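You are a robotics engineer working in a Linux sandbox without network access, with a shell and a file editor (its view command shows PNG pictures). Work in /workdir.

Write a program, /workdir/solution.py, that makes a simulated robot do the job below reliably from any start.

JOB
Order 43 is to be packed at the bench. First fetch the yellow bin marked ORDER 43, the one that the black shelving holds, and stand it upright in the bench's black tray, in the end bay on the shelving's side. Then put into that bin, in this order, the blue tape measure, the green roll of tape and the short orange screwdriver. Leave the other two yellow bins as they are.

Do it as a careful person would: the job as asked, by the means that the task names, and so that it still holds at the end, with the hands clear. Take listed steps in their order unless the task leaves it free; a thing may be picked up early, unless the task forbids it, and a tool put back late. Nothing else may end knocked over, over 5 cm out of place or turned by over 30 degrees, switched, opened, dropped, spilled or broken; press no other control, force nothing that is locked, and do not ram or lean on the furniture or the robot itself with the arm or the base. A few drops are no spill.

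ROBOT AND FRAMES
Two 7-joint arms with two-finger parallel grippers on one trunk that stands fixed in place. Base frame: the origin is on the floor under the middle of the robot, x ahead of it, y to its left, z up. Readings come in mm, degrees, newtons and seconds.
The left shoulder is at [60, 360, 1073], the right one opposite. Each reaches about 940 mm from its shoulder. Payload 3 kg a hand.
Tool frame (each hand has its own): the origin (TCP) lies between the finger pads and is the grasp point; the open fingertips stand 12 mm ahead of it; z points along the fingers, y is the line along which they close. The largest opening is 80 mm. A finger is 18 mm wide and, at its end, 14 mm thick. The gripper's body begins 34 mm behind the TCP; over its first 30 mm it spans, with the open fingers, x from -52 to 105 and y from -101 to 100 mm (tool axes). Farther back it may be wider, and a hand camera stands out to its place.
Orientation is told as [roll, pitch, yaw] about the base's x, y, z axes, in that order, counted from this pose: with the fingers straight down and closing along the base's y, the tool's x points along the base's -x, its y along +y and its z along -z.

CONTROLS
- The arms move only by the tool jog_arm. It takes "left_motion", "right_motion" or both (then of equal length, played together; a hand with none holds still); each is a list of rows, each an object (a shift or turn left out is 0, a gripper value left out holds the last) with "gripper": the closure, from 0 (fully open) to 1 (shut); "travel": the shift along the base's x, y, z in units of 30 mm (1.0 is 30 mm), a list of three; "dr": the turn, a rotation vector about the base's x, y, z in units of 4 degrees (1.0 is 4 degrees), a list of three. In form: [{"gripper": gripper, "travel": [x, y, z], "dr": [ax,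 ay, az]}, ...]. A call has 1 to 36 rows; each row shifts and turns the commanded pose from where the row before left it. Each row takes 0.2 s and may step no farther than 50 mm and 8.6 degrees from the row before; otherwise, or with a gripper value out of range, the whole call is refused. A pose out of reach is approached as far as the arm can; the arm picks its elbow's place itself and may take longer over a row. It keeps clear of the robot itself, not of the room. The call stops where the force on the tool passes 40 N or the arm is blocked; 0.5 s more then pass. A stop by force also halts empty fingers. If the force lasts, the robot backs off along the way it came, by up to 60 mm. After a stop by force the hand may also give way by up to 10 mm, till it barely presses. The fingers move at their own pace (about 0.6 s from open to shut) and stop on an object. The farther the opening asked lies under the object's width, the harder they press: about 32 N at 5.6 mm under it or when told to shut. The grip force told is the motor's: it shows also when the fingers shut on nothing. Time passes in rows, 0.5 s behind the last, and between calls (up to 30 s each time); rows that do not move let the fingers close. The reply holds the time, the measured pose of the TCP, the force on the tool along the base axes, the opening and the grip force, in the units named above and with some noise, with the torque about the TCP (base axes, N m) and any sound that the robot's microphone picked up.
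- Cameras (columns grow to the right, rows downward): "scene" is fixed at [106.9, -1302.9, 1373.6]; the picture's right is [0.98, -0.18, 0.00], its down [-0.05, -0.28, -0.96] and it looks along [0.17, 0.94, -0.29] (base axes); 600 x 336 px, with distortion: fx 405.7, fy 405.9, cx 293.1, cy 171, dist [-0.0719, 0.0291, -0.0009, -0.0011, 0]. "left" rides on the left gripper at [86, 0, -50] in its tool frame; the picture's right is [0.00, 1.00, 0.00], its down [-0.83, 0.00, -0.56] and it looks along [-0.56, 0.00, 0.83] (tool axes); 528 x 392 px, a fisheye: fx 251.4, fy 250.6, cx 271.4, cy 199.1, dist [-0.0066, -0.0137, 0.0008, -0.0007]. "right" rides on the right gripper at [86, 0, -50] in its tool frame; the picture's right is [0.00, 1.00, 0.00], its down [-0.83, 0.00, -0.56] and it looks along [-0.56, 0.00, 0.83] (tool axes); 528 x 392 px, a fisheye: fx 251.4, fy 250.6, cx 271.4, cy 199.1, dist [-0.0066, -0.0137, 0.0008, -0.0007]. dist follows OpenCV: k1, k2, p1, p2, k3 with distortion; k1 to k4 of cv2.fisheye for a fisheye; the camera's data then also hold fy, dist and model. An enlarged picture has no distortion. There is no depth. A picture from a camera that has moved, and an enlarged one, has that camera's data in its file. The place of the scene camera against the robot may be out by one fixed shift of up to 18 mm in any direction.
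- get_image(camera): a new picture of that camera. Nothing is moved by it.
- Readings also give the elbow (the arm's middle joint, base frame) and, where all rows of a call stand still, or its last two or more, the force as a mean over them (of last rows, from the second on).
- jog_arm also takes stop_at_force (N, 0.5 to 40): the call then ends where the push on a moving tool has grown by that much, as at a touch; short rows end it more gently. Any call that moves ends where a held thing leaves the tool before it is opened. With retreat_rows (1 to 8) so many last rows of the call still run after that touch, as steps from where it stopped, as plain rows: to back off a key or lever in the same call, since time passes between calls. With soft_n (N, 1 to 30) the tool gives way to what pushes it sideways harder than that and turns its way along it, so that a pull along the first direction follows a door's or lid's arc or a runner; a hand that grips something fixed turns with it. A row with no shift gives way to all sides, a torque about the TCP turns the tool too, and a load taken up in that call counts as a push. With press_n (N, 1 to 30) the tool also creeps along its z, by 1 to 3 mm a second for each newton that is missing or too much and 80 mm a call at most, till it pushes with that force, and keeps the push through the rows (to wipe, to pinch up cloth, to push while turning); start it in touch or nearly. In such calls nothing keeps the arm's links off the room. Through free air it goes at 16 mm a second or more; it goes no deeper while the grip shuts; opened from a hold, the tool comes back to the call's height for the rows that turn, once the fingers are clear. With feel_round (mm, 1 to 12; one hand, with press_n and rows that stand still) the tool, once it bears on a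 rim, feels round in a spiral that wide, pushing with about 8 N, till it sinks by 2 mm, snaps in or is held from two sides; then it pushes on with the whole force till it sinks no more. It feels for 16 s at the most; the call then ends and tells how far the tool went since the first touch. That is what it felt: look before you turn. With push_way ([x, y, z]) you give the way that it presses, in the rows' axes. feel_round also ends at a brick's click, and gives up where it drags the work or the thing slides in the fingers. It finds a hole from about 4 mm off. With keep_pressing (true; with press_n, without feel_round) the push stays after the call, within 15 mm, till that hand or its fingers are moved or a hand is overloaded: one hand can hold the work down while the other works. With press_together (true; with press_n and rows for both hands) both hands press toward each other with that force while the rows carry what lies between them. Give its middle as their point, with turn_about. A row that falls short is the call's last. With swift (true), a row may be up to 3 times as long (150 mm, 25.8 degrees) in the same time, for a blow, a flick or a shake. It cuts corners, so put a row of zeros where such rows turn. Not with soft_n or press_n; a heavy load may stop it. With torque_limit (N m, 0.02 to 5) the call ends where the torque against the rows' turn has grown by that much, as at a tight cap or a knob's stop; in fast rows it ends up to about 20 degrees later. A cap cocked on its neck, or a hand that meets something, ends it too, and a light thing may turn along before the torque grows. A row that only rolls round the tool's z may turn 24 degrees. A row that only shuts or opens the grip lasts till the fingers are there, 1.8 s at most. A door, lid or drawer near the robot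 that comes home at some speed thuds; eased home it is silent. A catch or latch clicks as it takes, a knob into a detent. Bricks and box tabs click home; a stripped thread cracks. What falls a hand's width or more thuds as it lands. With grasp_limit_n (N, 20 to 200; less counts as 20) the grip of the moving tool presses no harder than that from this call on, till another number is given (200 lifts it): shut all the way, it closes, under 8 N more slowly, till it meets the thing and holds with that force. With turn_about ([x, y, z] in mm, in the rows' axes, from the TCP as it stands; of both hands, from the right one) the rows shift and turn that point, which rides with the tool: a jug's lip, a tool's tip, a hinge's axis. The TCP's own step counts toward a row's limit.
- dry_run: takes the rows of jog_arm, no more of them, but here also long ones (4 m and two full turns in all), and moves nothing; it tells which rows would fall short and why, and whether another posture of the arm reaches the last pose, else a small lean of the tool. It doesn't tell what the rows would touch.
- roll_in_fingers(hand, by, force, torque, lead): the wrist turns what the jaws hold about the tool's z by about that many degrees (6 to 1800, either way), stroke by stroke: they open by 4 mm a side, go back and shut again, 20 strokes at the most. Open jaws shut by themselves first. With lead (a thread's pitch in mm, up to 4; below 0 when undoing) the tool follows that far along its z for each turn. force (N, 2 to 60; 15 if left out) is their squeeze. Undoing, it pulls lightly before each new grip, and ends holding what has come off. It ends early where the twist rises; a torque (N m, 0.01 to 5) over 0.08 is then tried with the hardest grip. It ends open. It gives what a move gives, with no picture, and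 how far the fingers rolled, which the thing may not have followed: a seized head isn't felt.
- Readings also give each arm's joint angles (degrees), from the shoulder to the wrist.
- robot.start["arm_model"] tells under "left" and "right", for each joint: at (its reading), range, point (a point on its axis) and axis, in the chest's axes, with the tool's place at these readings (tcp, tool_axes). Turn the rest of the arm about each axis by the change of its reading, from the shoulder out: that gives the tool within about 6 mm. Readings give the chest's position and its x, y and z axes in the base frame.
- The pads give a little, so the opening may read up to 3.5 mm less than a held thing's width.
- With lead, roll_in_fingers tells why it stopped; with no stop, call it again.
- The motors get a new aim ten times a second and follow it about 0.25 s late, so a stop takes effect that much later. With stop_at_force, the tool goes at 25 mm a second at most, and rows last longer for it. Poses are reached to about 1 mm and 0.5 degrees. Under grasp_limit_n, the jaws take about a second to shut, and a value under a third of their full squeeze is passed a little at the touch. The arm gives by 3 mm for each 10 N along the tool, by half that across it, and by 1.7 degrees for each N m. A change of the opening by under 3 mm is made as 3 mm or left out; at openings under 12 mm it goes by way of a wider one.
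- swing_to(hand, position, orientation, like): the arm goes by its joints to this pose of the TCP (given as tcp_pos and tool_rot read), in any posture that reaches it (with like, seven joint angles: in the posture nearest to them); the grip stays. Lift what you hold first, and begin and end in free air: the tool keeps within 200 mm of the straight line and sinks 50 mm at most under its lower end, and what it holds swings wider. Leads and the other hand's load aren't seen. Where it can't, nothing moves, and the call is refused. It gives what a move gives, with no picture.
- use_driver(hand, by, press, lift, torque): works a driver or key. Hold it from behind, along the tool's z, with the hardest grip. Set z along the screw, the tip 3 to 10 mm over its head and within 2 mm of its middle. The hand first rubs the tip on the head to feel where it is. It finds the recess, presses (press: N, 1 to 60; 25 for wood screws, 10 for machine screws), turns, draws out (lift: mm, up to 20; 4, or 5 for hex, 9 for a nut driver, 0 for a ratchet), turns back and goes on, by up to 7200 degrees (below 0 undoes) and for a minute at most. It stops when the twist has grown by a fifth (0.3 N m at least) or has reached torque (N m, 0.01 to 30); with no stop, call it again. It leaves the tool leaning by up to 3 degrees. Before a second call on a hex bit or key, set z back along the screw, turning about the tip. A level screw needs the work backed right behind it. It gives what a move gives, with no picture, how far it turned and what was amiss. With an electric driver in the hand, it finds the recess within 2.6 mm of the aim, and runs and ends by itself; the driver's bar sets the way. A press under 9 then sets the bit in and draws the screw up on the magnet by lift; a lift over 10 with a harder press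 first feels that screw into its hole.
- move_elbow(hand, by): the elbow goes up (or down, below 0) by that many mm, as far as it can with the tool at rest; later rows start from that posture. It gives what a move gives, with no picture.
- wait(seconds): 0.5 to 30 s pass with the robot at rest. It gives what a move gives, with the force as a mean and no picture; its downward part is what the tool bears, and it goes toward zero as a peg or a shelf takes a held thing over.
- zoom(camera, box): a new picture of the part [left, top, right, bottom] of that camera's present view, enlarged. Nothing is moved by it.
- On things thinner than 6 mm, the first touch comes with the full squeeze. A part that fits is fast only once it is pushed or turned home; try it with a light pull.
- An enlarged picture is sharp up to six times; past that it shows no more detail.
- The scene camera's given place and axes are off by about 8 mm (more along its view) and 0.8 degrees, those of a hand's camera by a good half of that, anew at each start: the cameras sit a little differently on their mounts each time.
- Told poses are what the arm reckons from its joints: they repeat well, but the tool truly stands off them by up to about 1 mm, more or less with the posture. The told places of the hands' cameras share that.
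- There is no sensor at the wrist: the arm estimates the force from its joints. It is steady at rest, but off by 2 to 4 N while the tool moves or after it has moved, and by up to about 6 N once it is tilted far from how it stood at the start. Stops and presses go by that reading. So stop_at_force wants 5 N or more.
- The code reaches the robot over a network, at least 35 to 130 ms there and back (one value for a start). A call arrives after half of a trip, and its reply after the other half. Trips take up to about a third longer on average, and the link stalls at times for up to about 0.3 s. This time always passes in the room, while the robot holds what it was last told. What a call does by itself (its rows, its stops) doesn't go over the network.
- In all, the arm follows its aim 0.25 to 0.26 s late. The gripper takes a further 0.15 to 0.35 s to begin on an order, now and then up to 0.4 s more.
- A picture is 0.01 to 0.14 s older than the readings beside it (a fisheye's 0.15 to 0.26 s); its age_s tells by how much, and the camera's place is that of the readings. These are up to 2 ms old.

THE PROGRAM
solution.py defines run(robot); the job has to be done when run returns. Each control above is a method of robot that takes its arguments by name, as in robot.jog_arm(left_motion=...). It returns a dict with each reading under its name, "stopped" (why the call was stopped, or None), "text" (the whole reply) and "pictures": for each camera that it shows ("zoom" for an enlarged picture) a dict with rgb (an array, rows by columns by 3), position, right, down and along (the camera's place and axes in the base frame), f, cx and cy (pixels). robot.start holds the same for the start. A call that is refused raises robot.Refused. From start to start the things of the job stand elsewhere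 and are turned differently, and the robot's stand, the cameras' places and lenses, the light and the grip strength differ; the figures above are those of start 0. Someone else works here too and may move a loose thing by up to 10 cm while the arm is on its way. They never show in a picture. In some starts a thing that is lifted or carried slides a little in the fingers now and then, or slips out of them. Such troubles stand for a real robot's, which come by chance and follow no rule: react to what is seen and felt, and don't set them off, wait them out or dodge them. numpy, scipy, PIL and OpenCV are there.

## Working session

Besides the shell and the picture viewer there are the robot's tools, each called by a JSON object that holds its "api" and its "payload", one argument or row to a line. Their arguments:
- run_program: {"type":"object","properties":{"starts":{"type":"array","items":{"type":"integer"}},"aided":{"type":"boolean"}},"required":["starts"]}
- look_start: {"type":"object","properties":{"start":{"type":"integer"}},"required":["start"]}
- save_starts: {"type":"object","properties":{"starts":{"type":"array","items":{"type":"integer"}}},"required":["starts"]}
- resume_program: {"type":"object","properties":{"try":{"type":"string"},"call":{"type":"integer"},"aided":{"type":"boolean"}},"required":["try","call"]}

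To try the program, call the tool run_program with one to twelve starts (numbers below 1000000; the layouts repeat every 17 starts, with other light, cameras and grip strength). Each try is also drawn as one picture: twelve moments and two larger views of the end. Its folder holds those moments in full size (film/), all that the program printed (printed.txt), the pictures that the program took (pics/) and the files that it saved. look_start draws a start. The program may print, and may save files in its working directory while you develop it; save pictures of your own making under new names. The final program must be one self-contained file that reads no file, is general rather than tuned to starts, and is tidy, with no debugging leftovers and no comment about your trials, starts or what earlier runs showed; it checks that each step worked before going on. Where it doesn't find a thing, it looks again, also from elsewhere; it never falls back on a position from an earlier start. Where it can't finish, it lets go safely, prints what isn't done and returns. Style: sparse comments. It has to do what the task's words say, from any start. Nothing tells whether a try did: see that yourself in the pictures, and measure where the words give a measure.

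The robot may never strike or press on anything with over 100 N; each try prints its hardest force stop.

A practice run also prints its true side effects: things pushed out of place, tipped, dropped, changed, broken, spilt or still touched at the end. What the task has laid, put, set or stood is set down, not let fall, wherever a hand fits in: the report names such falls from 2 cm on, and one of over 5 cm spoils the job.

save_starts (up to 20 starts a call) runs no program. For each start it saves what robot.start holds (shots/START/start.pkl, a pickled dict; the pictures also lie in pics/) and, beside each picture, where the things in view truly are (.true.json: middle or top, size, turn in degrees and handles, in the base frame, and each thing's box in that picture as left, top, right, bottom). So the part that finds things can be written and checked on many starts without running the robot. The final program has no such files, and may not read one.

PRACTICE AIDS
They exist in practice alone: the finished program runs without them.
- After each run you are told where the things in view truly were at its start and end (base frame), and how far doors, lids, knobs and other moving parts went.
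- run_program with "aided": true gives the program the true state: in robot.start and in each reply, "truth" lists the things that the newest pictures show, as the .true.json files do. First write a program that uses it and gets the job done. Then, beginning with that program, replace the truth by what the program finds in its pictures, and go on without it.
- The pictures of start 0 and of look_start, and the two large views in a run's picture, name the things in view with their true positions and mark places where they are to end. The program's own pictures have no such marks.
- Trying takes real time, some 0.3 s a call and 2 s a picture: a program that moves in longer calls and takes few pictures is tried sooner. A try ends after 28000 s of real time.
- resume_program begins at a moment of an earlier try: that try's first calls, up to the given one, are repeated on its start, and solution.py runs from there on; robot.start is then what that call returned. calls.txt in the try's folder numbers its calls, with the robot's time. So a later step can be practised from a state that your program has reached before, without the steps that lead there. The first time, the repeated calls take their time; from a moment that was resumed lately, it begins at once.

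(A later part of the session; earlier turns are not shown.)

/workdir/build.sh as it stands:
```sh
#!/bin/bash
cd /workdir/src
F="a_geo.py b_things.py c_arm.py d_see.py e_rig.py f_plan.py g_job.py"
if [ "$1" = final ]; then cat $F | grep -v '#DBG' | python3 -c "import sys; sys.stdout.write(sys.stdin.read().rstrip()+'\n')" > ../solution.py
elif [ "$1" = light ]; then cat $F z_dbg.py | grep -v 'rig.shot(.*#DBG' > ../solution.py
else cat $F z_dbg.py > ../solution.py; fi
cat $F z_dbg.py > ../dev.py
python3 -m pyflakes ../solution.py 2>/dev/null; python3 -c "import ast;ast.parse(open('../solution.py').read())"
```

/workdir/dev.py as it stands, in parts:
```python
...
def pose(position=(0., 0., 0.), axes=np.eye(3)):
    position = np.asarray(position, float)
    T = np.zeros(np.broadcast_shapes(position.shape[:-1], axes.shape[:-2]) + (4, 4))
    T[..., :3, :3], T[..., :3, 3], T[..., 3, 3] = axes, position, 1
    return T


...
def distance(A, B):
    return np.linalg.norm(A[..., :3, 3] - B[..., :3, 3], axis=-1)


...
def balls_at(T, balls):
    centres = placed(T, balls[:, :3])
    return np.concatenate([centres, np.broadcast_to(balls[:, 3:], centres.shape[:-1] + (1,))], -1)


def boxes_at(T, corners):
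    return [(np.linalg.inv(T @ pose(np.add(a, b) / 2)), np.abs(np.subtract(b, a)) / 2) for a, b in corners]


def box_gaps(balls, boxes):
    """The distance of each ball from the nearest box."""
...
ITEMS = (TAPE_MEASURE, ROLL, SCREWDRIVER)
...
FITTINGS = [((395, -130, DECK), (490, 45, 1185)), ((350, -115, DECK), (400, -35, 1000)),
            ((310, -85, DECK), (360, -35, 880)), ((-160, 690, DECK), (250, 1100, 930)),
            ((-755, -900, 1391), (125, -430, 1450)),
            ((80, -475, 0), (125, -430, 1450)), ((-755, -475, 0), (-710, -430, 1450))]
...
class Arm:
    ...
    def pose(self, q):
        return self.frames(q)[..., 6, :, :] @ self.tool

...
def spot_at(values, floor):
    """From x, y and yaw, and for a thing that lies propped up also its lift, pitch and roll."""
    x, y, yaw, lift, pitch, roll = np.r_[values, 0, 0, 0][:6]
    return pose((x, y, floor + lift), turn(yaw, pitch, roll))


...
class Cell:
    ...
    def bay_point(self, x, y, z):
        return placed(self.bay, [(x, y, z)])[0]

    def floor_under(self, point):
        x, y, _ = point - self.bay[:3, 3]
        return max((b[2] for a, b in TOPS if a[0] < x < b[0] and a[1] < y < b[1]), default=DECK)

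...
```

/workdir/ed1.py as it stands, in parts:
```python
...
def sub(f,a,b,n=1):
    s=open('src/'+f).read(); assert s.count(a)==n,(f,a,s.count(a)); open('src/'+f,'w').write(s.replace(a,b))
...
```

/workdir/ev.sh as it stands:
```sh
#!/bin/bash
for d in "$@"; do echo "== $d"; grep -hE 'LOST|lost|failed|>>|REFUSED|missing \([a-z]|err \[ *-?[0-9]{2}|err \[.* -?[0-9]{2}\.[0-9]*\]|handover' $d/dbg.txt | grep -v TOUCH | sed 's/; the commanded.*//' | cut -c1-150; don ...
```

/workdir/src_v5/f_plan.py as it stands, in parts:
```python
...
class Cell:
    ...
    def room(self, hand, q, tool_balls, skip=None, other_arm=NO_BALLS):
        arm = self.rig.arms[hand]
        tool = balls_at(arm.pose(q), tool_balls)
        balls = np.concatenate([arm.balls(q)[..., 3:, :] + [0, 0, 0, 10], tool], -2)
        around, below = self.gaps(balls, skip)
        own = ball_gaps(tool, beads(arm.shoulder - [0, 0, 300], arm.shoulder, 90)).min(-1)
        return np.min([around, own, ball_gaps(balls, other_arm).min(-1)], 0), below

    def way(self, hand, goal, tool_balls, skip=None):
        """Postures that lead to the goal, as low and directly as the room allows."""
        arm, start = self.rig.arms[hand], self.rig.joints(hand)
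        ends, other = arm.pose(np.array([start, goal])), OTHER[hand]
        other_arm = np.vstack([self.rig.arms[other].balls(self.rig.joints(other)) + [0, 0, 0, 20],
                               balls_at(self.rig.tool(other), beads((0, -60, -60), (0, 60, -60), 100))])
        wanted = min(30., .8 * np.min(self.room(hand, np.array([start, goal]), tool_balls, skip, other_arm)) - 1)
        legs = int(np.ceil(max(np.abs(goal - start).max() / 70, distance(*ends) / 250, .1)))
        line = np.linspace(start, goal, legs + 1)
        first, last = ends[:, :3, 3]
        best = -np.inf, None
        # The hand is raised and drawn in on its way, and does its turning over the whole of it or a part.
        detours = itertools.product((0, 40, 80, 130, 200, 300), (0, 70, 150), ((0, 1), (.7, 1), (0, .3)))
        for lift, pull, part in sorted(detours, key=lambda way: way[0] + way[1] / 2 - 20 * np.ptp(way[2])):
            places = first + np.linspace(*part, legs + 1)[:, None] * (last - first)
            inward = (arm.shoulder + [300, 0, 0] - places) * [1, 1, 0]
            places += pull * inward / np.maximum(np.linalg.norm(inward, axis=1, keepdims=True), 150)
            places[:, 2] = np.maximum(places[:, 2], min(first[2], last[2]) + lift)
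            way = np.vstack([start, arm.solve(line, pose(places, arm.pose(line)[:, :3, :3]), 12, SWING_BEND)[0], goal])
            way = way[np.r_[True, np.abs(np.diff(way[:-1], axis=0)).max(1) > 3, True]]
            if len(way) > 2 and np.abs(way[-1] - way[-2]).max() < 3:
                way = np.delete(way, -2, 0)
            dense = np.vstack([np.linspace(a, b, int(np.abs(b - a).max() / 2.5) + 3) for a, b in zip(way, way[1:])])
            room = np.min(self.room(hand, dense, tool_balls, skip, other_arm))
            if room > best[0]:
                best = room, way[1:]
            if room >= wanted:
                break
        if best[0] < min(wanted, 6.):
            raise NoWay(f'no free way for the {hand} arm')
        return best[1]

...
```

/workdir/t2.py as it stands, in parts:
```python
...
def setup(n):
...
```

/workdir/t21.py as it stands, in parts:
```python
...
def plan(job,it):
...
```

{"api": "run_program", "payload": {
  "starts": [280,281,282,283,284,285,286,287,288,289,290,291],
  "aided": true
}}

```text
start 280: the program ran to its end; ended at 374 s after 200 calls; force stops 0; side effects: none; picture: runs/048_start280/film.png
truly, at the start (base frame, mm): parts bin middle [120.0, -833.0, 1061.0], turned -179.0 degrees; right tray bay top [433.0, -306.0, 814.0], turned -90.0 degrees; tape measure middle [801.0, -51.0, 859.0], turned -85.0 degrees; yellow bin top [120.0, -819.0, 1002.0], turned -179.0 degrees; insulating tape middle [667.0, 98.0, 835.0], turned 62.0 degrees; stubby screwdriver middle [870.0, 24.0, 842.0], turned -116.0 degrees
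truly, at the end (base frame, mm): parts bin middle [432.0, -302.0, 877.0], turned 90.0 degrees; right tray bay top [433.0, -306.0, 814.0], turned -90.0 degrees; tape measure middle [356.0, -322.0, 851.0], turned 91.0 degrees; yellow bin top [446.0, -302.0, 818.0], turned 90.0 degrees; insulating tape middle [440.0, -327.0, 827.0], turned 2.0 degrees; stubby screwdriver middle [440.0, -310.0, 846.0], turned 88.0 degrees
truly, parts that move: tare key slides from 0 (shut) to 2 (open) mm: -0 at the start, -0 to -0 on the way, -0 at the end; clamp lever turns from 0 (shut) to 75 (open) degrees: 0 at the start, 0 to 0 on the way, 0 at the end; tablet holder slides from 0 (shut) to 60 (open) mm: -0 at the start, -0 to -0 on the way, -0 at the end
Order 43 is packed.

start 281: the program ran to its end; ended at 367 s after 188 calls; force stops 0; side effects: none; picture: runs/048_start281/film.png
truly, at the start (base frame, mm): parts bin middle [120.0, -833.0, 1061.0], turned -179.0 degrees; right tray bay top [433.0, -306.0, 814.0], turned -90.0 degrees; tape measure middle [843.0, -157.0, 859.0], turned 104.0 degrees; yellow bin top [120.0, -819.0, 1002.0], turned -179.0 degrees; insulating tape middle [690.0, -61.0, 835.0], turned -9.0 degrees; stubby screwdriver middle [882.0, 35.0, 842.0], turned -110.0 degrees
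truly, at the end (base frame, mm): parts bin middle [431.0, -308.0, 877.0], turned 90.0 degrees; right tray bay top [433.0, -306.0, 814.0], turned -90.0 degrees; tape measure middle [356.0, -329.0, 851.0], turned 90.0 degrees; yellow bin top [445.0, -308.0, 818.0], turned 90.0 degrees; insulating tape middle [439.0, -332.0, 827.0], turned -35.0 degrees; stubby screwdriver middle [439.0, -318.0, 850.0], turned 90.0 degrees
truly, parts that move: tare key slides from 0 (shut) to 2 (open) mm: -0 at the start, -0 to -0 on the way, -0 at the end; clamp lever turns from 0 (shut) to 75 (open) degrees: 0 at the start, 0 to 0 on the way, 0 at the end; tablet holder slides from 0 (shut) to 60 (open) mm: -0 at the start, -0 to -0 on the way, -0 at the end
Order 43 is packed.

start 282: the program ran to its end; ended at 311 s after 159 calls; force stops 0; side effects: none; picture: runs/048_start282/film.png
truly, at the start (base frame, mm): parts bin middle [120.0, -833.0, 1061.0], turned -179.0 degrees; right tray bay top [433.0, -306.0, 814.0], turned -90.0 degrees; tape measure middle [698.0, -236.0, 859.0], turned -84.0 degrees; yellow bin top [120.0, -819.0, 1002.0], turned -179.0 degrees; insulating tape middle [665.0, 45.0, 835.0], turned 119.0 degrees; stubby screwdriver middle [887.0, -19.0, 842.0], turned 58.0 degrees
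truly, at the end (base frame, mm): parts bin middle [431.0, -310.0, 877.0], turned 90.0 degrees; right tray bay top [433.0, -306.0, 814.0], turned -90.0 degrees; tape measure middle [356.0, -333.0, 851.0], turned 90.0 degrees; yellow bin top [444.0, -310.0, 818.0], turned 90.0 degrees; insulating tape middle [439.0, -335.0, 827.0], turned 69.0 degrees; stubby screwdriver middle [439.0, -323.0, 842.0], turned 91.0 degrees; tare key middle [273.0, 550.0, 869.0], slid to -0.0 (shut 0.0, open 2.0)
truly, parts that move: tare key slides from 0 (shut) to 2 (open) mm: -0 at the start, -0 to -0 on the way, -0 at the end; clamp lever turns from 0 (shut) to 75 (open) degrees: 0 at the start, 0 to 0 on the way, 0 at the end; tablet holder slides from 0 (shut) to 60 (open) mm: -0 at the start, -0 to -0 on the way, -0 at the end
Order 43 is packed.

start 283: the program ran to its end; ended at 372 s after 206 calls; force stops 0; side effects: none; picture: runs/048_start283/film.png
truly, at the start (base frame, mm): parts bin middle [120.0, -833.0, 1061.0], turned -179.0 degrees; right tray bay top [433.0, -306.0, 814.0], turned -90.0 degrees; tape measure middle [728.0, -198.0, 859.0], turned -177.0 degrees; yellow bin top [120.0, -819.0, 1002.0], turned -179.0 degrees; insulating tape middle [692.0, 29.0, 835.0], turned 5.0 degrees; stubby screwdriver middle [861.0, 45.0, 842.0], turned 141.0 degrees
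truly, at the end (base frame, mm): parts bin middle [433.0, -306.0, 877.0], turned 90.0 degrees; right tray bay top [433.0, -306.0, 814.0], turned -90.0 degrees; tape measure middle [360.0, -327.0, 851.0], turned -89.0 degrees; yellow bin top [447.0, -306.0, 818.0], turned 90.0 degrees; insulating tape middle [443.0, -332.0, 827.0], turned -51.0 degrees; stubby screwdriver middle [442.0, -315.0, 854.0], turned 91.0 degrees
truly, parts that move: tare key slides from 0 (shut) to 2 (open) mm: -0 at the start, -0 to -0 on the way, -0 at the end; clamp lever turns from 0 (shut) to 75 (open) degrees: 0 at the start, 0 to 0 on the way, 0 at the end; tablet holder slides from 0 (shut) to 60 (open) mm: -0 at the start, -0 to -0 on the way, -0 at the end; remote power key slides from 0 (shut) to 2 (open) mm: -0 at the start, -0 to -0 on the way, -0 at the end; down key slides from 0 (shut) to 2 (open) mm: -0 at the start, -0 to -0 on the way, -0 at the end; lift key slides from 0 (shut) to 2 (open) mm: -0 at the start, -0 to -0 on the way, -0 at the end
Order 43 is packed.

start 284: the program ran to its end; ended at 307 s after 157 calls; force stops 0; side effects: none; picture: runs/048_start284/film.png
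truly, at the start (base frame, mm): parts bin middle [120.0, -833.0, 1061.0], turned -179.0 degrees; right tray bay top [433.0, -306.0, 814.0], turned -90.0 degrees; tape measure middle [856.0, -219.0, 859.0], turned 92.0 degrees; yellow bin top [120.0, -819.0, 1002.0], turned -179.0 degrees; insulating tape middle [867.0, 23.0, 835.0], turned -178.0 degrees; stubby screwdriver middle [697.0, -58.0, 842.0], turned 60.0 degrees
truly, at the end (base frame, mm): parts bin middle [434.0, -303.0, 877.0], turned 90.0 degrees; right tray bay top [433.0, -306.0, 814.0], turned -90.0 degrees; tape measure middle [359.0, -323.0, 851.0], turned 90.0 degrees; yellow bin top [448.0, -303.0, 818.0], turned 90.0 degrees; insulating tape middle [443.0, -328.0, 827.0], turned 65.0 degrees; stubby screwdriver middle [442.0, -314.0, 849.0], turned 89.0 degrees; tare key middle [273.0, 550.0, 869.0], slid to -0.0 (shut 0.0, open 2.0)
truly, parts that move: tare key slides from 0 (shut) to 2 (open) mm: -0 at the start, -0 to -0 on the way, -0 at the end; clamp lever turns from 0 (shut) to 75 (open) degrees: 0 at the start, 0 to 0 on the way, 0 at the end; tablet holder slides from 0 (shut) to 60 (open) mm: -0 at the start, -0 to -0 on the way, -0 at the end
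Order 43 is packed.

start 285: the program ran to its end; ended at 377 s after 201 calls; force stops 0; side effects: none; picture: runs/048_start285/film.png
truly, at the start (base frame, mm): parts bin middle [120.0, -783.0, 1061.0], turned -179.0 degrees; right tray bay top [433.0, -256.0, 814.0], turned -90.0 degrees; tape measure middle [709.0, -161.0, 859.0], turned 28.0 degrees; yellow bin top [120.0, -769.0, 1002.0], turned -179.0 degrees; insulating tape middle [839.0, 179.0, 835.0], turned 116.0 degrees; stubby screwdriver middle [898.0, 23.0, 842.0], turned 156.0 degrees
truly, at the end (base frame, mm): parts bin middle [434.0, -256.0, 877.0], turned 90.0 degrees; right tray bay top [433.0, -256.0, 814.0], turned -90.0 degrees; tape measure middle [361.0, -278.0, 851.0], turned 90.0 degrees; yellow bin top [448.0, -256.0, 818.0], turned 90.0 degrees; insulating tape middle [444.0, -283.0, 827.0], turned 67.0 degrees; stubby screwdriver middle [443.0, -263.0, 854.0], turned 90.0 degrees
truly, parts that move: clamp lever turns from 0 (shut) to 75 (open) degrees: 0 at the start, 0 to 0 on the way, 0 at the end; tablet holder slides from 0 (shut) to 60 (open) mm: -0 at the start, -0 to -0 on the way, -0 at the end
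Order 43 is packed.

start 286: the program ran to its end; ended at 289 s after 150 calls; force stops 0; side effects: none; picture: runs/048_start286/film.png
truly, at the start (base frame, mm): parts bin middle [120.0, -833.0, 1061.0], turned -179.0 degrees; right tray bay top [433.0, -306.0, 814.0], turned -90.0 degrees; tape measure middle [755.0, -7.0, 859.0], turned 28.0 degrees; yellow bin top [120.0, -819.0, 1002.0], turned -179.0 degrees; insulating tape middle [868.0, -71.0, 835.0], turned -98.0 degrees; stubby screwdriver middle [747.0, -80.0, 842.0], turned -6.0 degrees
truly, at the end (base frame, mm): parts bin middle [433.0, -302.0, 877.0], turned 90.0 degrees; right tray bay top [433.0, -306.0, 814.0], turned -90.0 degrees; tape measure middle [358.0, -317.0, 851.0], turned -90.0 degrees; yellow bin top [446.0, -302.0, 818.0], turned 90.0 degrees; insulating tape middle [440.0, -323.0, 827.0], turned 166.0 degrees; stubby screwdriver middle [441.0, -309.0, 849.0], turned 87.0 degrees; tare key middle [273.0, 550.0, 869.0], slid to -0.0 (shut 0.0, open 2.0)
truly, parts that move: tare key slides from 0 (shut) to 2 (open) mm: -0 at the start, -0 to -0 on the way, -0 at the end; clamp lever turns from 0 (shut) to 75 (open) degrees: 0 at the start, 0 to 0 on the way, 0 at the end; tablet holder slides from 0 (shut) to 60 (open) mm: -0 at the start, -0 to -0 on the way, -0 at the end
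Order 43 is packed.

start 287: the program ran to its end; ended at 292 s after 151 calls; force stops 0; side effects: none; picture: runs/048_start287/film.png
truly, at the start (base frame, mm): parts bin middle [120.0, -833.0, 1061.0], turned -179.0 degrees; right tray bay top [433.0, -306.0, 814.0], turned -90.0 degrees; tape measure middle [631.0, -190.0, 861.0], turned -148.0 degrees; yellow bin top [120.0, -819.0, 1002.0], turned -179.0 degrees; insulating tape middle [677.0, -27.0, 835.0], turned -33.0 degrees; stubby screwdriver middle [863.0, -83.0, 842.0], turned 120.0 degrees
truly, at the end (base frame, mm): parts bin middle [431.0, -305.0, 877.0], turned 90.0 degrees; right tray bay top [433.0, -306.0, 814.0], turned -90.0 degrees; tape measure middle [354.0, -323.0, 851.0], turned -91.0 degrees; yellow bin top [445.0, -305.0, 818.0], turned 90.0 degrees; insulating tape middle [439.0, -330.0, 827.0], turned -72.0 degrees; stubby screwdriver middle [439.0, -316.0, 849.0], turned 89.0 degrees; tare key middle [272.0, 550.0, 869.0], slid to -0.0 (shut 0.0, open 2.0)
truly, parts that move: tare key slides from 0 (shut) to 2 (open) mm: -0 at the start, -0 to -0 on the way, -0 at the end; clamp lever turns from 0 (shut) to 75 (open) degrees: 0 at the start, 0 to 0 on the way, 0 at the end; tablet holder slides from 0 (shut) to 60 (open) mm: -0 at the start, -0 to -0 on the way, -0 at the end
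Order 43 is packed.

start 288: the program ran to its end; ended at 459 s after 240 calls; force stops 0; side effects: none; picture: runs/048_start288/film.png
truly, at the start (base frame, mm): parts bin middle [170.0, -783.0, 1061.0], turned -179.0 degrees; right tray bay top [483.0, -256.0, 814.0], turned -90.0 degrees; tape measure middle [687.0, -150.0, 859.0], turned 103.0 degrees; yellow bin top [170.0, -769.0, 1002.0], turned -179.0 degrees; insulating tape middle [882.0, 179.0, 835.0], turned 3.0 degrees; stubby screwdriver middle [681.0, -3.0, 842.0], turned 98.0 degrees
truly, at the end (base frame, mm): parts bin middle [484.0, -253.0, 877.0], turned 90.0 degrees; right tray bay top [483.0, -256.0, 814.0], turned -90.0 degrees; tape measure middle [410.0, -273.0, 851.0], turned 90.0 degrees; yellow bin top [497.0, -253.0, 818.0], turned 90.0 degrees; insulating tape middle [492.0, -276.0, 827.0], turned -121.0 degrees; stubby screwdriver middle [885.0, -188.0, 842.0], turned -51.0 degrees
truly, parts that move: clamp lever turns from 0 (shut) to 75 (open) degrees: 0 at the start, 0 to 0 on the way, 0 at the end; tablet holder slides from 0 (shut) to 60 (open) mm: -0 at the start, -0 to -0 on the way, -0 at the end
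NoWay: no free way for the right arm.
NoWay: no free way for the right arm.
NoWay: no free way for the right arm.
Not in place: screwdriver.

start 289: the program ran to its end; ended at 387 s after 208 calls; force stops 0; side effects: none; picture: runs/048_start289/film.png
truly, at the start (base frame, mm): parts bin middle [170.0, -783.0, 1061.0], turned -179.0 degrees; right tray bay top [483.0, -256.0, 814.0], turned -90.0 degrees; tape measure middle [889.0, -117.0, 859.0], turned 85.0 degrees; yellow bin top [170.0, -769.0, 1002.0], turned -179.0 degrees; insulating tape middle [837.0, 17.0, 835.0], turned -8.0 degrees; stubby screwdriver middle [721.0, 172.0, 842.0], turned -127.0 degrees
truly, at the end (base frame, mm): parts bin middle [485.0, -255.0, 877.0], turned 90.0 degrees; right tray bay top [483.0, -256.0, 814.0], turned -90.0 degrees; tape measure middle [412.0, -274.0, 851.0], turned -90.0 degrees; yellow bin top [499.0, -255.0, 818.0], turned 90.0 degrees; insulating tape middle [495.0, -279.0, 827.0], turned -125.0 degrees; stubby screwdriver middle [495.0, -265.0, 849.0], turned 92.0 degrees
truly, parts that move: clamp lever turns from 0 (shut) to 75 (open) degrees: 0 at the start, 0 to 0 on the way, 0 at the end; tablet holder slides from 0 (shut) to 60 (open) mm: -0 at the start, -0 to -0 on the way, -0 at the end
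Order 43 is packed.

start 290: the program ran to its end; ended at 324 s after 160 calls; force stops 0; side effects: none; picture: runs/048_start290/film.png
truly, at the start (base frame, mm): parts bin middle [170.0, -783.0, 1061.0], turned -179.0 degrees; right tray bay top [483.0, -256.0, 814.0], turned -90.0 degrees; tape measure middle [906.0, -148.0, 859.0], turned 177.0 degrees; insulating tape middle [816.0, -205.0, 835.0], turned 103.0 degrees; stubby screwdriver middle [730.0, -87.0, 842.0], turned -109.0 degrees
truly, at the end (base frame, mm): parts bin middle [483.0, -255.0, 877.0], turned 90.0 degrees; right tray bay top [483.0, -256.0, 814.0], turned -90.0 degrees; tape measure middle [408.0, -275.0, 851.0], turned 89.0 degrees; yellow bin top [497.0, -255.0, 818.0], turned 90.0 degrees; insulating tape middle [491.0, -283.0, 827.0], turned -129.0 degrees; stubby screwdriver middle [492.0, -260.0, 853.0], turned 89.0 degrees
truly, parts that move: clamp lever turns from 0 (shut) to 75 (open) degrees: 0 at the start, 0 to 0 on the way, 0 at the end; tablet holder slides from 0 (shut) to 60 (open) mm: -0 at the start, -0 to -0 on the way, -0 at the end
Order 43 is packed.

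start 291: the program ran to its end; ended at 325 s after 173 calls; force stops 0; side effects: none; picture: runs/048_start291/film.png
truly, at the start (base frame, mm): parts bin middle [120.0, -833.0, 1061.0], turned -179.0 degrees; right tray bay top [433.0, -306.0, 814.0], turned -90.0 degrees; tape measure middle [771.0, -76.0, 859.0], turned -138.0 degrees; yellow bin top [120.0, -819.0, 1002.0], turned -179.0 degrees; insulating tape middle [832.0, 111.0, 835.0], turned -86.0 degrees; stubby screwdriver middle [637.0, 53.0, 842.0], turned -7.0 degrees
truly, at the end (base frame, mm): parts bin middle [431.0, -306.0, 877.0], turned 90.0 degrees; right tray bay top [433.0, -306.0, 814.0], turned -90.0 degrees; tape measure middle [356.0, -324.0, 851.0], turned -89.0 degrees; yellow bin top [445.0, -306.0, 818.0], turned 90.0 degrees; insulating tape middle [440.0, -331.0, 827.0], turned 175.0 degrees; stubby screwdriver middle [438.0, -312.0, 854.0], turned 91.0 degrees
truly, parts that move: tare key slides from 0 (shut) to 2 (open) mm: -0 at the start, -0 to -0 on the way, -0 at the end; clamp lever turns from 0 (shut) to 75 (open) degrees: 0 at the start, 0 to 0 on the way, 0 at the end; tablet holder slides from 0 (shut) to 60 (open) mm: -0 at the start, -0 to -0 on the way, -0 at the end
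Order 43 is packed.
```

```bash
cd /workdir; ./ev.sh runs/048_*; grep -n 'screwdriver\|LOST\|gate\|>>' runs/048_start288/dbg.txt | tail -50 | cut -c1-210
```

```text
== runs/048_start280
[258s c138] handover [804.5  61.1 849. ] [173.8  40.    8. ]
[307s c165] handover [805.1  20.  845. ] [-148.9   30.     0. ]
== runs/048_start281
[128s c63] handover [ 781.6 -156.9  871. ] [104.  30.   0.]
[286s c146] handover [801.8  59.5 849. ] [179.1  40.    8. ]
== runs/048_start282
[238s c124] handover [765.9  22.3 845. ] [ 51.9 -30.    0. ]
== runs/048_start283
[239s c132] handover [803.  -12.7 845. ] [140.9  30.    0. ]
[295s c165] handover [765.9  71.7 845. ] [-27.6 -10.    0. ]
== runs/048_start284
[126s c63] handover [ 783.9 -155.   871. ] [  0.6 -30.    0. ]
== runs/048_start285
[188s c101] handover [785.7 135.1 845.1] [-128.7   10.     0. ]
[191s c103] >> swing_to stopped (left hand): the held thing left the tool
[193s c103] LOST [776.2 122.2 933.8]
[287s c154] handover [746.   92.4 845. ] [155.5  40.    0. ]
== runs/048_start286
[105s c56] seen tape measure [785.1 -11.2 826. ] 55.6 rest 1 fit 0.24 err [30.1 -4.2] 27.6 tilt 1
== runs/048_start287
[225s c115] handover [792.5 -97.9 845. ] [148.8  30.    0. ]
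== runs/048_start288
[120s c62] handover [ 753.7 -105.   871. ] [101.9  20.    0. ]
[221s c119] handover [794.4  95.2 845.3] [-156.9   20.     0. ]
[318s c168] handover [757.5 -90.8 849. ] [98.2 -0.   8. ]
[320s c170] >> swing_to stopped (right hand): the held thing left the tool
[322s c170] LOST [769.3 -89.1 938.6]
[348s c184] handover [810.1   4.2 845. ] [ 44.6 -30.    0. ]
[394s c208] handover [770.5 -36.7 845. ] [ 46.8 -30.    0. ]
[442s c232] handover [778.1 -84.3 845. ] [-52.9 -20.    0. ]
== runs/048_start289
[123s c63] handover [ 793.8 -105.9  879. ] [-94.8  10.   16. ]
[206s c109] >> jog_arm stopped in row 7 (right hand): the held thing left the tool
[208s c109] LOST [831.4  15.  883.7]
[307s c167] handover [769.9  74.5 845. ] [51.8 10.   0. ]
== runs/048_start290
[130s c63] handover [793.6  53.9 871. ] [-93.3  40.    0. ]
== runs/048_start291
[194s c104] handover [784.4  85.7 845.1] [-150.9   10.     0. ]
11:[67s c41] >> jog_arm stopped in row 17 (right hand): TOUCH; 
16:[92s c53] seen screwdriver [683.2  -2.8 826. ] 96.9 rest 0 fit 0.83 err [2.2 0.2] -1.1 tilt 0
25:[126s c67] >> jog_arm stopped in row 17 (right hand): TOUCH; 
34:[152s c79] gate [275.  120.  924.8] [ 21.5  46.1  -0.5  70.5 -14.5  69.6 -63. ]
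38:[168s c87] >> jog_arm stopped in row 17 (right hand): TOUCH; 
51:[229s c124] >> jog_arm stopped in row 16 (left hand): TOUCH; 
60:[264s c142] gate [275.  120.  899.3] [ 22.2  49.7   0.   68.  -19.5  71.2 -59.9]
68:[296s c158] pick screwdriver right False cost 11.53 [686.3 -28.6 849. ] [106.9   0.    8. ] [ 28.   44.1  -1.   70.9   2.2  72.9 -80.5]
69:[304s c162] seen screwdriver [682.4  -2.5 826. ] 98.3 rest 0 fit 0.84 err [1.4 0.5] 0.3 tilt 0
70:[304s c162] pick screwdriver right False cost 9.36 [686.1 -28.2 849. ] [108.3   0.    8. ] [ 28.   44.1  -0.9  70.8   1.9  73.  -81.6]
71:[309s c165] seen screwdriver [682.4  -3.3 826. ] 98.2 rest 0 fit 0.86 err [ 1.4 -0.3] 0.2 tilt 0
72:[309s c165] pick screwdriver right False cost 9.58 [686.2 -29.  849. ] [108.2  -0.    8. ] [ 28.   44.1  -0.9  70.9   1.9  72.9 -81.6]
75:[320s c170] >> swing_to stopped (right hand): the held thing left the tool; the commanded pose is now the measured one
76:[322s c170] LOST [769.3 -89.1 938.6]
77:[329s c175] seen screwdriver [ 891.9 -198.1  826. ] -63.4 rest 0 fit 0.80 err [-1.1  3.9] 0.6 tilt 0
79:[329s c175] pick screwdriver right False cost 11.42 [ 880.2 -174.8  845. ] [-43.4 -30.    0. ] [ 22.6  53.9  -4.5  62.9 -29.3  53.   79.5]
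80:[335s c178] seen screwdriver [ 891.1 -198.8  826. ] -64.3 rest 0 fit 0.88 err [-1.9  3.2] -0.3 tilt 0
81:[335s c178] pick screwdriver right False cost 9.46 [ 879.9 -175.4  845. ] [-44.3 -30.    0. ] [ 22.8  54.3  -4.8  62.  -29.   53.8  80.1]
82:[340s c181] seen screwdriver [ 889.8 -198.3  826. ] -65.4 rest 0 fit 0.90 err [-3.2  3.7] -1.4 tilt 0
83:[340s c181] pick screwdriver right False cost 9.54 [ 879.  -174.6  845. ] [-45.4 -30.    0. ] [ 23.1  54.8  -5.   61.1 -28.7  54.9  80.9]
86:[352s c186] >> jog_arm stopped in row 3 (right hand): TOUCH; 
88:[376s c199] seen screwdriver [ 888.5 -198.4  826. ] -63.6 rest 0 fit 0.81 err [-2.5  3.6] -0.6 tilt 0
90:[376s c199] pick screwdriver right False cost 11.53 [ 877.  -175.1  845. ] [-43.6 -30.    0. ] [ 22.5  53.2  -4.3  64.1 -29.8  52.8  80.2]
91:[381s c202] seen screwdriver [ 888.5 -198.9  826. ] -63.2 rest 0 fit 0.88 err [-2.5  3.1] -0.2 tilt 0
92:[381s c202] pick screwdriver right False cost 9.53 [ 876.8 -175.7  845. ] [-43.2 -30.    0. ] [ 22.3  52.8  -4.1  64.7 -30.   52.3  79.9]
93:[386s c205] seen screwdriver [ 887.4 -198.   826. ] -63.2 rest 0 fit 0.91 err [-3.6  4. ] -0.2 tilt 0
94:[386s c205] pick screwdriver right False cost 9.49 [ 875.7 -174.8  845. ] [-43.2 -30.    0. ] [ 22.4  52.7  -4.   65.  -30.1  52.3  80.2]
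97:[397s c210] >> jog_arm stopped in row 11 (right hand): TOUCH; 
99:[422s c223] seen screwdriver [ 885.8 -189.4  826. ] -55.1 rest 0 fit 0.81 err [-1.2  3.6] -0.1 tilt 0
101:[422s c223] pick screwdriver right False cost 8.11 [ 871.  -168.1  845. ] [-45.1 -30.    0. ] [ 23.5  53.2  -4.5  63.9 -29.7  54.1  82.1]
102:[428s c226] seen screwdriver [ 885.5 -190.1  826. ] -55.4 rest 0 fit 0.87 err [-1.5  2.9] -0.4 tilt 0
103:[428s c226] pick screwdriver right False cost 5.84 [ 870.7 -168.7  845. ] [-45.4 -30.    0. ] [ 23.5  53.2  -4.5  63.8 -29.7  54.2  82.3]
104:[432s c229] seen screwdriver [ 885.5 -188.3  826. ] -52.9 rest 0 fit 0.92 err [-1.5  4.7] 2.1 tilt 0
105:[432s c229] pick screwdriver right False cost 5.91 [ 869.8 -167.5  845. ] [-42.9 -20.    0. ] [ 19.4  55.8  -1.8  56.5 -18.7  59.4  69.9]
108:[444s c234] >> jog_arm stopped in row 12 (right hand): TOUCH; 
```

```bash
cd /workdir; sed -n 72,112p runs/048_start288/dbg.txt | cut -c1-200; sed -n 180,192p runs/048_start288/calls.txt | cut -c1-200; grep -n 'c5[0-9]\]\|c6[0-9]\]' runs/048_start286/dbg.txt | cut -c1-170
```

```text
[309s c165] pick screwdriver right False cost 9.58 [686.2 -29.  849. ] [108.2  -0.    8. ] [ 28.   44.1  -0.9  70.9   1.9  72.9 -81.6]
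[318s c168] grip 36.00 40.70
[318s c168] handover [757.5 -90.8 849. ] [98.2 -0.   8. ]
[320s c170] >> swing_to stopped (right hand): the held thing left the tool; the commanded pose is now the measured one
[322s c170] LOST [769.3 -89.1 938.6]
[329s c175] seen screwdriver [ 891.9 -198.1  826. ] -63.4 rest 0 fit 0.80 err [-1.1  3.9] 0.6 tilt 0
[329s c175] looking True
[329s c175] pick screwdriver right False cost 11.42 [ 880.2 -174.8  845. ] [-43.4 -30.    0. ] [ 22.6  53.9  -4.5  62.9 -29.3  53.   79.5]
[335s c178] seen screwdriver [ 891.1 -198.8  826. ] -64.3 rest 0 fit 0.88 err [-1.9  3.2] -0.3 tilt 0
[335s c178] pick screwdriver right False cost 9.46 [ 879.9 -175.4  845. ] [-44.3 -30.    0. ] [ 22.8  54.3  -4.8  62.  -29.   53.8  80.1]
[340s c181] seen screwdriver [ 889.8 -198.3  826. ] -65.4 rest 0 fit 0.90 err [-3.2  3.7] -1.4 tilt 0
[340s c181] pick screwdriver right False cost 9.54 [ 879.  -174.6  845. ] [-45.4 -30.    0. ] [ 23.1  54.8  -5.   61.1 -28.7  54.9  80.9]
[348s c184] grip 39.50 40.40
[348s c184] handover [810.1   4.2 845. ] [ 44.6 -30.    0. ]
[352s c186] >> jog_arm stopped in row 3 (right hand): TOUCH; 
[369s c195] seen bin [ 484.8 -252.5  814. ] 179.8 rest 0 fit 0.95 err [0.8 0.5] -0.2 tilt 0
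[376s c199] seen screwdriver [ 888.5 -198.4  826. ] -63.6 rest 0 fit 0.81 err [-2.5  3.6] -0.6 tilt 0
[376s c199] looking True
[376s c199] pick screwdriver right False cost 11.53 [ 877.  -175.1  845. ] [-43.6 -30.    0. ] [ 22.5  53.2  -4.3  64.1 -29.8  52.8  80.2]
[381s c202] seen screwdriver [ 888.5 -198.9  826. ] -63.2 rest 0 fit 0.88 err [-2.5  3.1] -0.2 tilt 0
[381s c202] pick screwdriver right False cost 9.53 [ 876.8 -175.7  845. ] [-43.2 -30.    0. ] [ 22.3  52.8  -4.1  64.7 -30.   52.3  79.9]
[386s c205] seen screwdriver [ 887.4 -198.   826. ] -63.2 rest 0 fit 0.91 err [-3.6  4. ] -0.2 tilt 0
[386s c205] pick screwdriver right False cost 9.49 [ 875.7 -174.8  845. ] [-43.2 -30.    0. ] [ 22.4  52.7  -4.   65.  -30.1  52.3  80.2]
[394s c208] grip 39.50 41.30
[394s c208] handover [770.5 -36.7 845. ] [ 46.8 -30.    0. ]
[397s c210] >> jog_arm stopped in row 11 (right hand): TOUCH; 
[414s c219] seen bin [ 484.5 -252.6  814. ] 179.9 rest 0 fit 0.95 err [0.5 0.4] -0.1 tilt 0
[422s c223] seen screwdriver [ 885.8 -189.4  826. ] -55.1 rest 0 fit 0.81 err [-1.2  3.6] -0.1 tilt 0
[422s c223] looking True
[422s c223] pick screwdriver right False cost 8.11 [ 871.  -168.1  845. ] [-45.1 -30.    0. ] [ 23.5  53.2  -4.5  63.9 -29.7  54.1  82.1]
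[428s c226] seen screwdriver [ 885.5 -190.1  826. ] -55.4 rest 0 fit 0.87 err [-1.5  2.9] -0.4 tilt 0
[428s c226] pick screwdriver right False cost 5.84 [ 870.7 -168.7  845. ] [-45.4 -30.    0. ] [ 23.5  53.2  -4.5  63.8 -29.7  54.2  82.3]
[432s c229] seen screwdriver [ 885.5 -188.3  826. ] -52.9 rest 0 fit 0.92 err [-1.5  4.7] 2.1 tilt 0
[432s c229] pick screwdriver right False cost 5.91 [ 869.8 -167.5  845. ] [-42.9 -20.    0. ] [ 19.4  55.8  -1.8  56.5 -18.7  59.4  69.9]
[442s c232] grip 37.40 41.00
[442s c232] handover [778.1 -84.3 845. ] [-52.9 -20.    0. ]
[444s c234] >> jog_arm stopped in row 12 (right hand): TOUCH; 
[459s c240] cpu 78.43
180 339.8 s wait
181 339.8 s get_image
182 342.6 s jog_arm
183 346.6 s jog_arm
184 348.4 s jog_arm
185 351.9 s jog_arm
186 353.7 s jog_arm
187 355.9 s jog_arm
188 358.1 s jog_arm
189 359.6 s jog_arm
190 361.9 s swing_to
191 363.6 s swing_to
192 365.4 s swing_to
14:[97s c53] seen tape measure [757.   -5.9 826. ] 28.1 rest 0 fit 0.47 err [2.  1.1] 0.1 tilt 1
15:[97s c53] seen roll of tape [865.9 -68.4 826. ] 56.9 rest 0 fit 0.80 err [-2.1  2.6] 0.0 tilt 0
16:[97s c53] seen screwdriver [745.9 -78.4 826. ] -6.3 rest 0 fit 0.78 err [-1.1  1.6] -0.3 tilt 0
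17:[105s c56] seen tape measure [785.1 -11.2 826. ] 55.6 rest 1 fit 0.24 err [30.1 -4.2] 27.6 tilt 1
18:[105s c56] seen roll of tape [866.4 -67.2 826. ] 19.8 rest 0 fit 0.79 err [-1.6  3.8] 0.0 tilt 0
19:[105s c56] seen screwdriver [746.7 -76.9 826. ] -5.9 rest 0 fit 0.81 err [-0.3  3.1] 0.1 tilt 0
20:[115s c60] seen tape measure [755.5  -7.5 826. ] 23.3 rest 0 fit 0.38 err [ 0.5 -0.5] -4.7 tilt 1
21:[115s c60] seen roll of tape [864.8 -70.3 826. ] 99.4 rest 0 fit 0.80 err [-3.2  0.7] -0.0 tilt 0
22:[115s c60] seen screwdriver [745.4 -80.3 826. ] -6.6 rest 0 fit 0.81 err [-1.6 -0.3] -0.6 tilt 0
23:[129s c67] seen tape measure [753.   -6.5 826. ] 27.3 rest 0 fit 0.68 err [-2.   0.5] -0.7 tilt 1
24:[129s c67] seen roll of tape [864.2 -68.6 826. ] -12.1 rest 0 fit 0.78 err [-3.8  2.4] 0.0 tilt 0
25:[129s c67] seen screwdriver [745.5 -80.3 826. ] -9.5 rest 0 fit 0.70 err [-1.5 -0.3] -3.5 tilt 0
26:[129s c67] looking True
27:[129s c67] pick tape measure right True cost 1.98 [753.   -6.5 871. ] [-152.7   10.     0. ] [  27.1   39.4   -0.1   79.9    0.1   50.6 -180.3]
```

View /workdir/runs/048_start288/film.png

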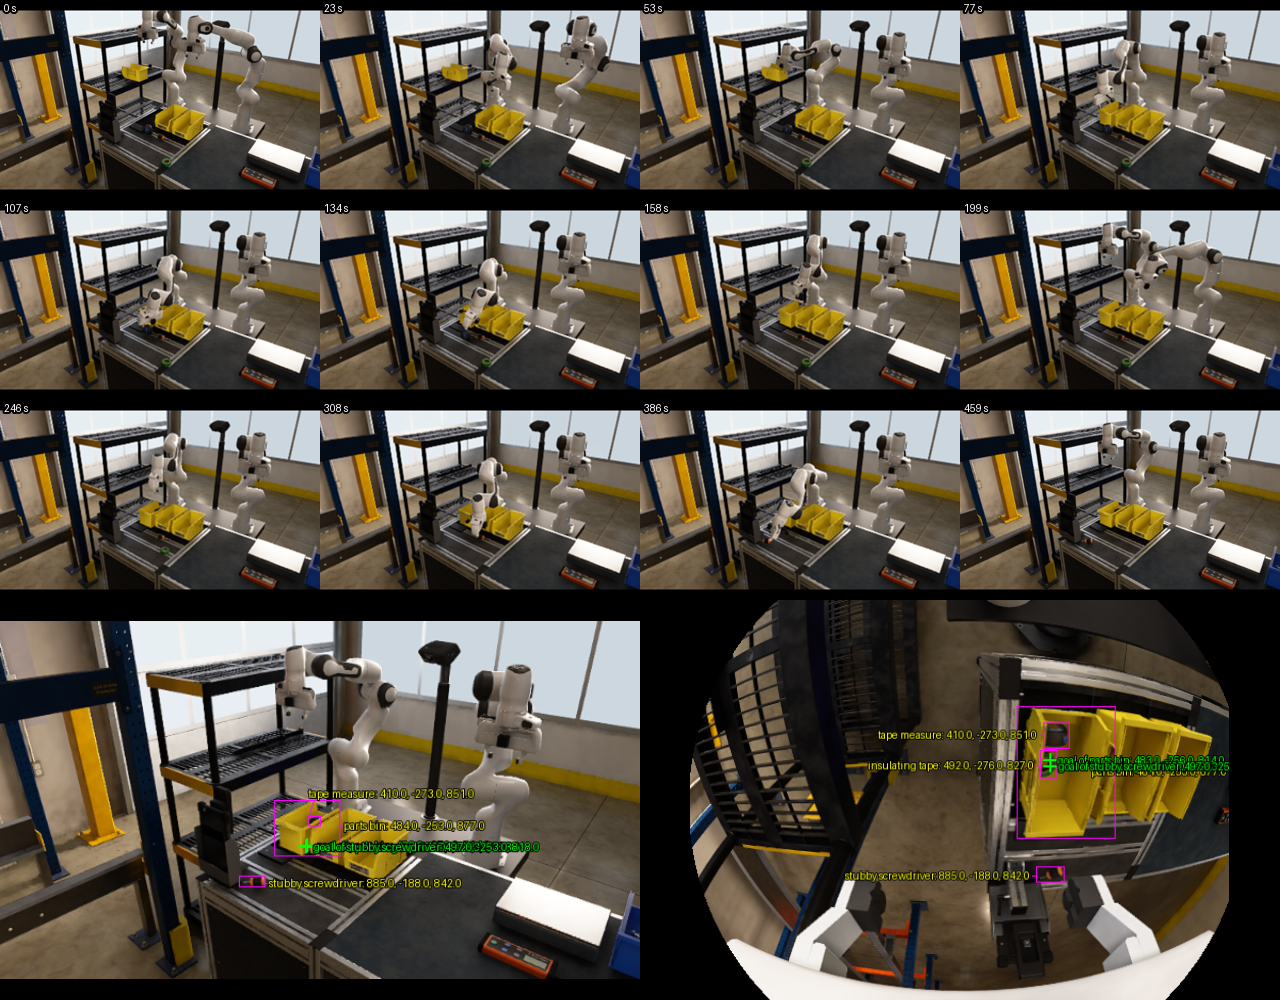

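```bash
cd /workdir; cat > ed16.py <<'EOF'
from ed1 import sub
sub('f_plan.py', """        wanted = min(30., .8 * np.min(self.room(hand, np.array([start, goal]), tool_balls, skip, other_arm)) - 1)
""", """        at_ends = np.min(self.room(hand, np.array([start, goal]), tool_balls, skip, other_arm), 0)
        at_ends -= 1 + .2 * np.abs(at_ends)
""")
sub('f_plan.py', """            room = np.min(self.room(hand, dense, tool_balls, skip, other_arm))
            if room > best[0]:
                best = room, way[1:]
            if room >= wanted:
                break
        if best[0] < min(wanted, 6.):
            raise NoWay""", """            room = np.min(self.room(hand, dense, tool_balls, skip, other_arm), 0)
            # A tight end excuses a tight way only near to it.
            wanted = (at_ends + distance(arm.pose(dense)[:, None], ends) / 8).min(1)
            wanted = np.minimum(wanted, np.clip(at_ends.min(), 15, 30))
            if (room >= np.minimum(wanted, 6)).all() and (room - wanted).min() > best[0]:
                best = (room - wanted).min(), way[1:]
            if best[0] >= 0:
                break
        if best[1] is None:
            raise NoWay""")
EOF
cat ed1.py | head -12; python3 ed16.py; ./build.sh light; cat resume_tail.py; cat t2.py | head -60
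```

```text
import re
def sub(f,a,b,n=1):
    s=open('src/'+f).read(); assert s.count(a)==n,(f,a,s.count(a)); open('src/'+f,'w').write(s.replace(a,b))
if __name__=='__main__':
  sub('d_see.py',"'blue': (205, 245, 245, .38, .18, 14)","'blue': (216, 248, 248, .38, .18, 15)")
  sub('d_see.py','''def colour_mask(rgb, colour):''','''def white_balance(rgb):
    """The gains that make the picture's bright, nearly grey parts grey."""
    pixels = rgb.reshape(-1, 3) + 1.
    grey = pixels[(pixels.max(1) < 245) & (pixels.min(1) > .72 * pixels.max(1))]
    bright = grey[grey.sum(1) >= np.percentile(grey.sum(1), 85)]
    white = np.median(bright / bright.sum(1, keepdims=True), 0)
    return white.max() / white

_init = Rig.__init__
def _resumed(self, robot):
    robot.start = pickle.load(open('/workdir/shots/START/start.pkl', 'rb'))
    _init(self, robot)
    self.state = robot.wait(seconds=.5)
Rig.__init__ = _resumed
def _survey(self):
    cell = self.cell; cell.bay = pose((433, -306, 0)); cell.other_bins = [pose((419, -134, TRAY), turn(1)), pose((420, 33, TRAY))]
    cell.lying[BIN] = pose((432, -305, TRAY), turn(180)), 0; self.done.add(BIN); self.calibrate('right', [], (-80, 90, 170))
Job.survey = _survey
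from t1 import *
import sys
def setq(rig,h,q):
    T=rig.arms[h].pose(q); rig.state=dict(rig.state)
    rig.state.update({h+'_joint angles':list(q),h+'_tcp_pos':T[:3,3],h+'_tool_rot':Rotation.from_matrix(T[:3,:3]@DOWN).as_euler('xyz',degrees=True)})
def setup(n):
    job=Job(Fake(n)); rig,cell=job.rig,job.cell; T=truth(n); bay=np.array(T['right tray bay']['top'])*[1,1,0]
    cell.bay=pose(bay); cell.other_bins=[pose(bay+(-14,172,TRAY)),pose(bay+(-13,339,TRAY))]
    job.trace=[]; rig.swing=lambda h,q:(setq(rig,h,q),job.trace.append(rig.tool(h)[2,3]),True)[2]
    for h in OTHER: setq(rig,h,cell.posture(h,job.parked(h)[None],hand_balls(80)))
    cell.lying[BIN]=cell.bay@BIN_IN_BAY,0
    for it in ITEMS:
        t=T[TRUE_NAMES[it.name]]; cell.lying[it]=spot_at((*t['centre'][:2],t['yaw']),DECK),0
    return job
def plan(job,it):
    rig,cell=job.rig,job.cell; o=''
    for k in range(3):
        p=cell.best_pick(it); o+=f" [{p.hand[0]} {'D' if p.direct else 'relay'} {p.cost:.1f} {dbg_angles(p.grasp).round().astype(int).tolist()} w{p.width:.0f} sk{wrapped(heading(p.grasp@p.held)-heading(cell.pose_of(it))):.0f}]"
        job.park(OTHER[p.hand]); job.go(p.hand,p.hover); setq(rig,p.hand,rig.arms[p.hand].follow(p.hover[None],shifted(backed(p.grasp,15),25*UP)[None])[0][0,-1]); job.trace.clear(); load=balls_at(p.held,it.balls)
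        if p.direct:
            del cell.lying[it]; above,goal,touch=cell.drop(it,p.held,p.width)
            balls=np.vstack([hand_balls(p.width),load]); gate = shifted(above, (cell.bay_point(235, 20, 0) - above[:3, 3]) * [1, 1, 0])
            path=np.array([shifted(goal,45*UP)*(1-k)+above*k for k in np.linspace(0,1,20)]); o+=f" room {box_gaps(balls_at(path,balls),boxes_at(cell.pose_of(BIN),BIN_WALLS)).min():.0f} c{(goal@p.held)[2,3]-TRAY:.0f}"
            for via in (gate,above): job.travel('right',cell.posture('right',via[None],balls,least=10),load)
            return o+f" z{max(job.trace):.0f} drop {placed(np.linalg.inv(cell.pose_of(BIN)), goal[None, :3, 3])[0]} p{dbg_angles(goal)[1]:.0f} t{touch:.0f}"
        g,hover,spot=cell.handover(it,p); rest=cell.lying.pop(it)[1]; job.travel(p.hand,hover,load); cell.lying[it]=spot,rest
        o+=f" z{max(job.trace):.0f} ->{(spot[:2,3]-cell.bay[:2,3]).round()}"
    return o+' NOT DIRECT'
if __name__=='__main__':
  for n in map(int,sys.argv[1:]):
    job=setup(n)
    for it in ITEMS:
        t=time.time()
        try: o=plan(job,it)
        except Trouble as e: o=' TROUBLE '+str(e); job.cell.lying.pop(it,None)
        print(n,it.name[:4],o,f'{time.time()-t:.1f}s',flush=True)
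```

```bash
cd /workdir; export OMP_NUM_THREADS=1 OPENBLAS_NUM_THREADS=1; cat > t29.py <<'EOF'
from t21 import *
seed=int(sys.argv[1]); rng=np.random.default_rng(seed); base={}
for k in range(int(sys.argv[2])):
    n=[2,0,13][k%3]; job=setup(n); cell=job.cell; it=ITEMS[rng.integers(3)]
    for o in ITEMS: cell.lying.pop(o)
    while True:
        x,y,yaw,rest=rng.uniform(185,495),rng.uniform(-90,560),rng.uniform(-180,180),rng.integers(len(it.rests))
        p=cell.bay_point(x,y,0); spot=spot_at((*p[:2],yaw),cell.floor_under(p))
        if box_gaps(balls_at(spot@it.rests[rest][0],it.balls),boxes_at(cell.bay,FITTINGS)).min()>-10: break
    cell.lying[it]=spot,rest; t=time.time()
    try: o=plan(job,it)
    except Trouble as e: o=' TROUBLE '+str(e)
    print(n,it.name[:4],rest,f'{x:.0f} {y:.0f} {yaw:.0f}',f'{time.time()-t:.0f}s',o[:110],flush=True)
EOF
(timeout 500 python3 t29.py 1 200 > o1.txt 2>&1 &) ; timeout 500 python3 t29.py 2 200 > o2.txt 2>&1; sleep 20; cat o1.txt o2.txt | wc -l; cat o1.txt o2.txt | grep -E 'TROUBLE|NOT DIRECT|Error' | sort -k7 | cut -c1-110
```

```text
365
0 roll 1 437 51 -1 0s  TROUBLE the roll of tape lies where no hand can take it
13 roll 1 377 -5 -113 0s  TROUBLE the roll of tape lies where no hand can take it
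2 tape 2 478 69 51 0s  TROUBLE the tape measure lies where no hand can take it
0 tape 0 484 168 -104 10s  TROUBLE the tape measure lies where no hand can take it
13 scre 0 490 47 -88 1s  TROUBLE the screwdriver lies where no hand can take it
13 tape 1 461 68 -11 1s  TROUBLE the tape measure lies where no hand can take it
0 roll 0 452 191 -82 3s  TROUBLE the roll of tape lies where no hand can take it
0 roll 0 485 354 -39 3s  TROUBLE the roll of tape lies where no hand can take it
0 roll 1 484 400 -58 3s  TROUBLE the roll of tape lies where no hand can take it
0 tape 2 478 267 -53 3s  TROUBLE the tape measure lies where no hand can take it
0 tape 3 483 381 15 3s  TROUBLE the tape measure lies where no hand can take it
0 scre 0 485 208 121 5s  TROUBLE the screwdriver lies where no hand can take it
0 scre 0 491 403 -50 7s  TROUBLE the screwdriver lies where no hand can take it
0 scre 0 494 276 -109 7s  TROUBLE the screwdriver lies where no hand can take it
0 tape 0 453 215 112 8s  TROUBLE the tape measure lies where no hand can take it
0 tape 1 462 309 119 8s  TROUBLE the tape measure lies where no hand can take it
```

{"api": "save_starts", "payload": {
  "starts": [288]
}}

```text
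shots/288: start.pkl, pics/000_scene.true.json, pics/000_right.true.json, pics/000_left.true.json
```

```bash
cd /workdir; ./build.sh light; sed -e 's/START/288/' -e 's/(433, -306, 0)/(483, -256, 0)/; s/(419, -134, TRAY)/(469, -84, TRAY)/; s/(420, 33, TRAY)/(470, 83, TRAY)/; s/(432, -305, TRAY)/(484, -253, TRAY)/; s/self.done.add(BIN)/self.done |= {BIN, TAPE_MEASURE, ROLL}/' resume_tail.py >> solution.py; tail -4 solution.py; sed -n 170,176p runs/048_start288/calls.txt
```

```text
def _survey(self):
    cell = self.cell; cell.bay = pose((483, -256, 0)); cell.other_bins = [pose((469, -84, TRAY), turn(1)), pose((470, 83, TRAY))]
    cell.lying[BIN] = pose((484, -253, TRAY), turn(180)), 0; self.done |= {BIN, TAPE_MEASURE, ROLL}; self.calibrate('right', [], (-80, 90, 170))
Job.survey = _survey
170 322.3 s swing_to
171 324.2 s jog_arm
172 326.2 s swing_to
173 328.1 s swing_to
174 329.2 s wait
175 329.3 s get_image
176 333.9 s swing_to
```

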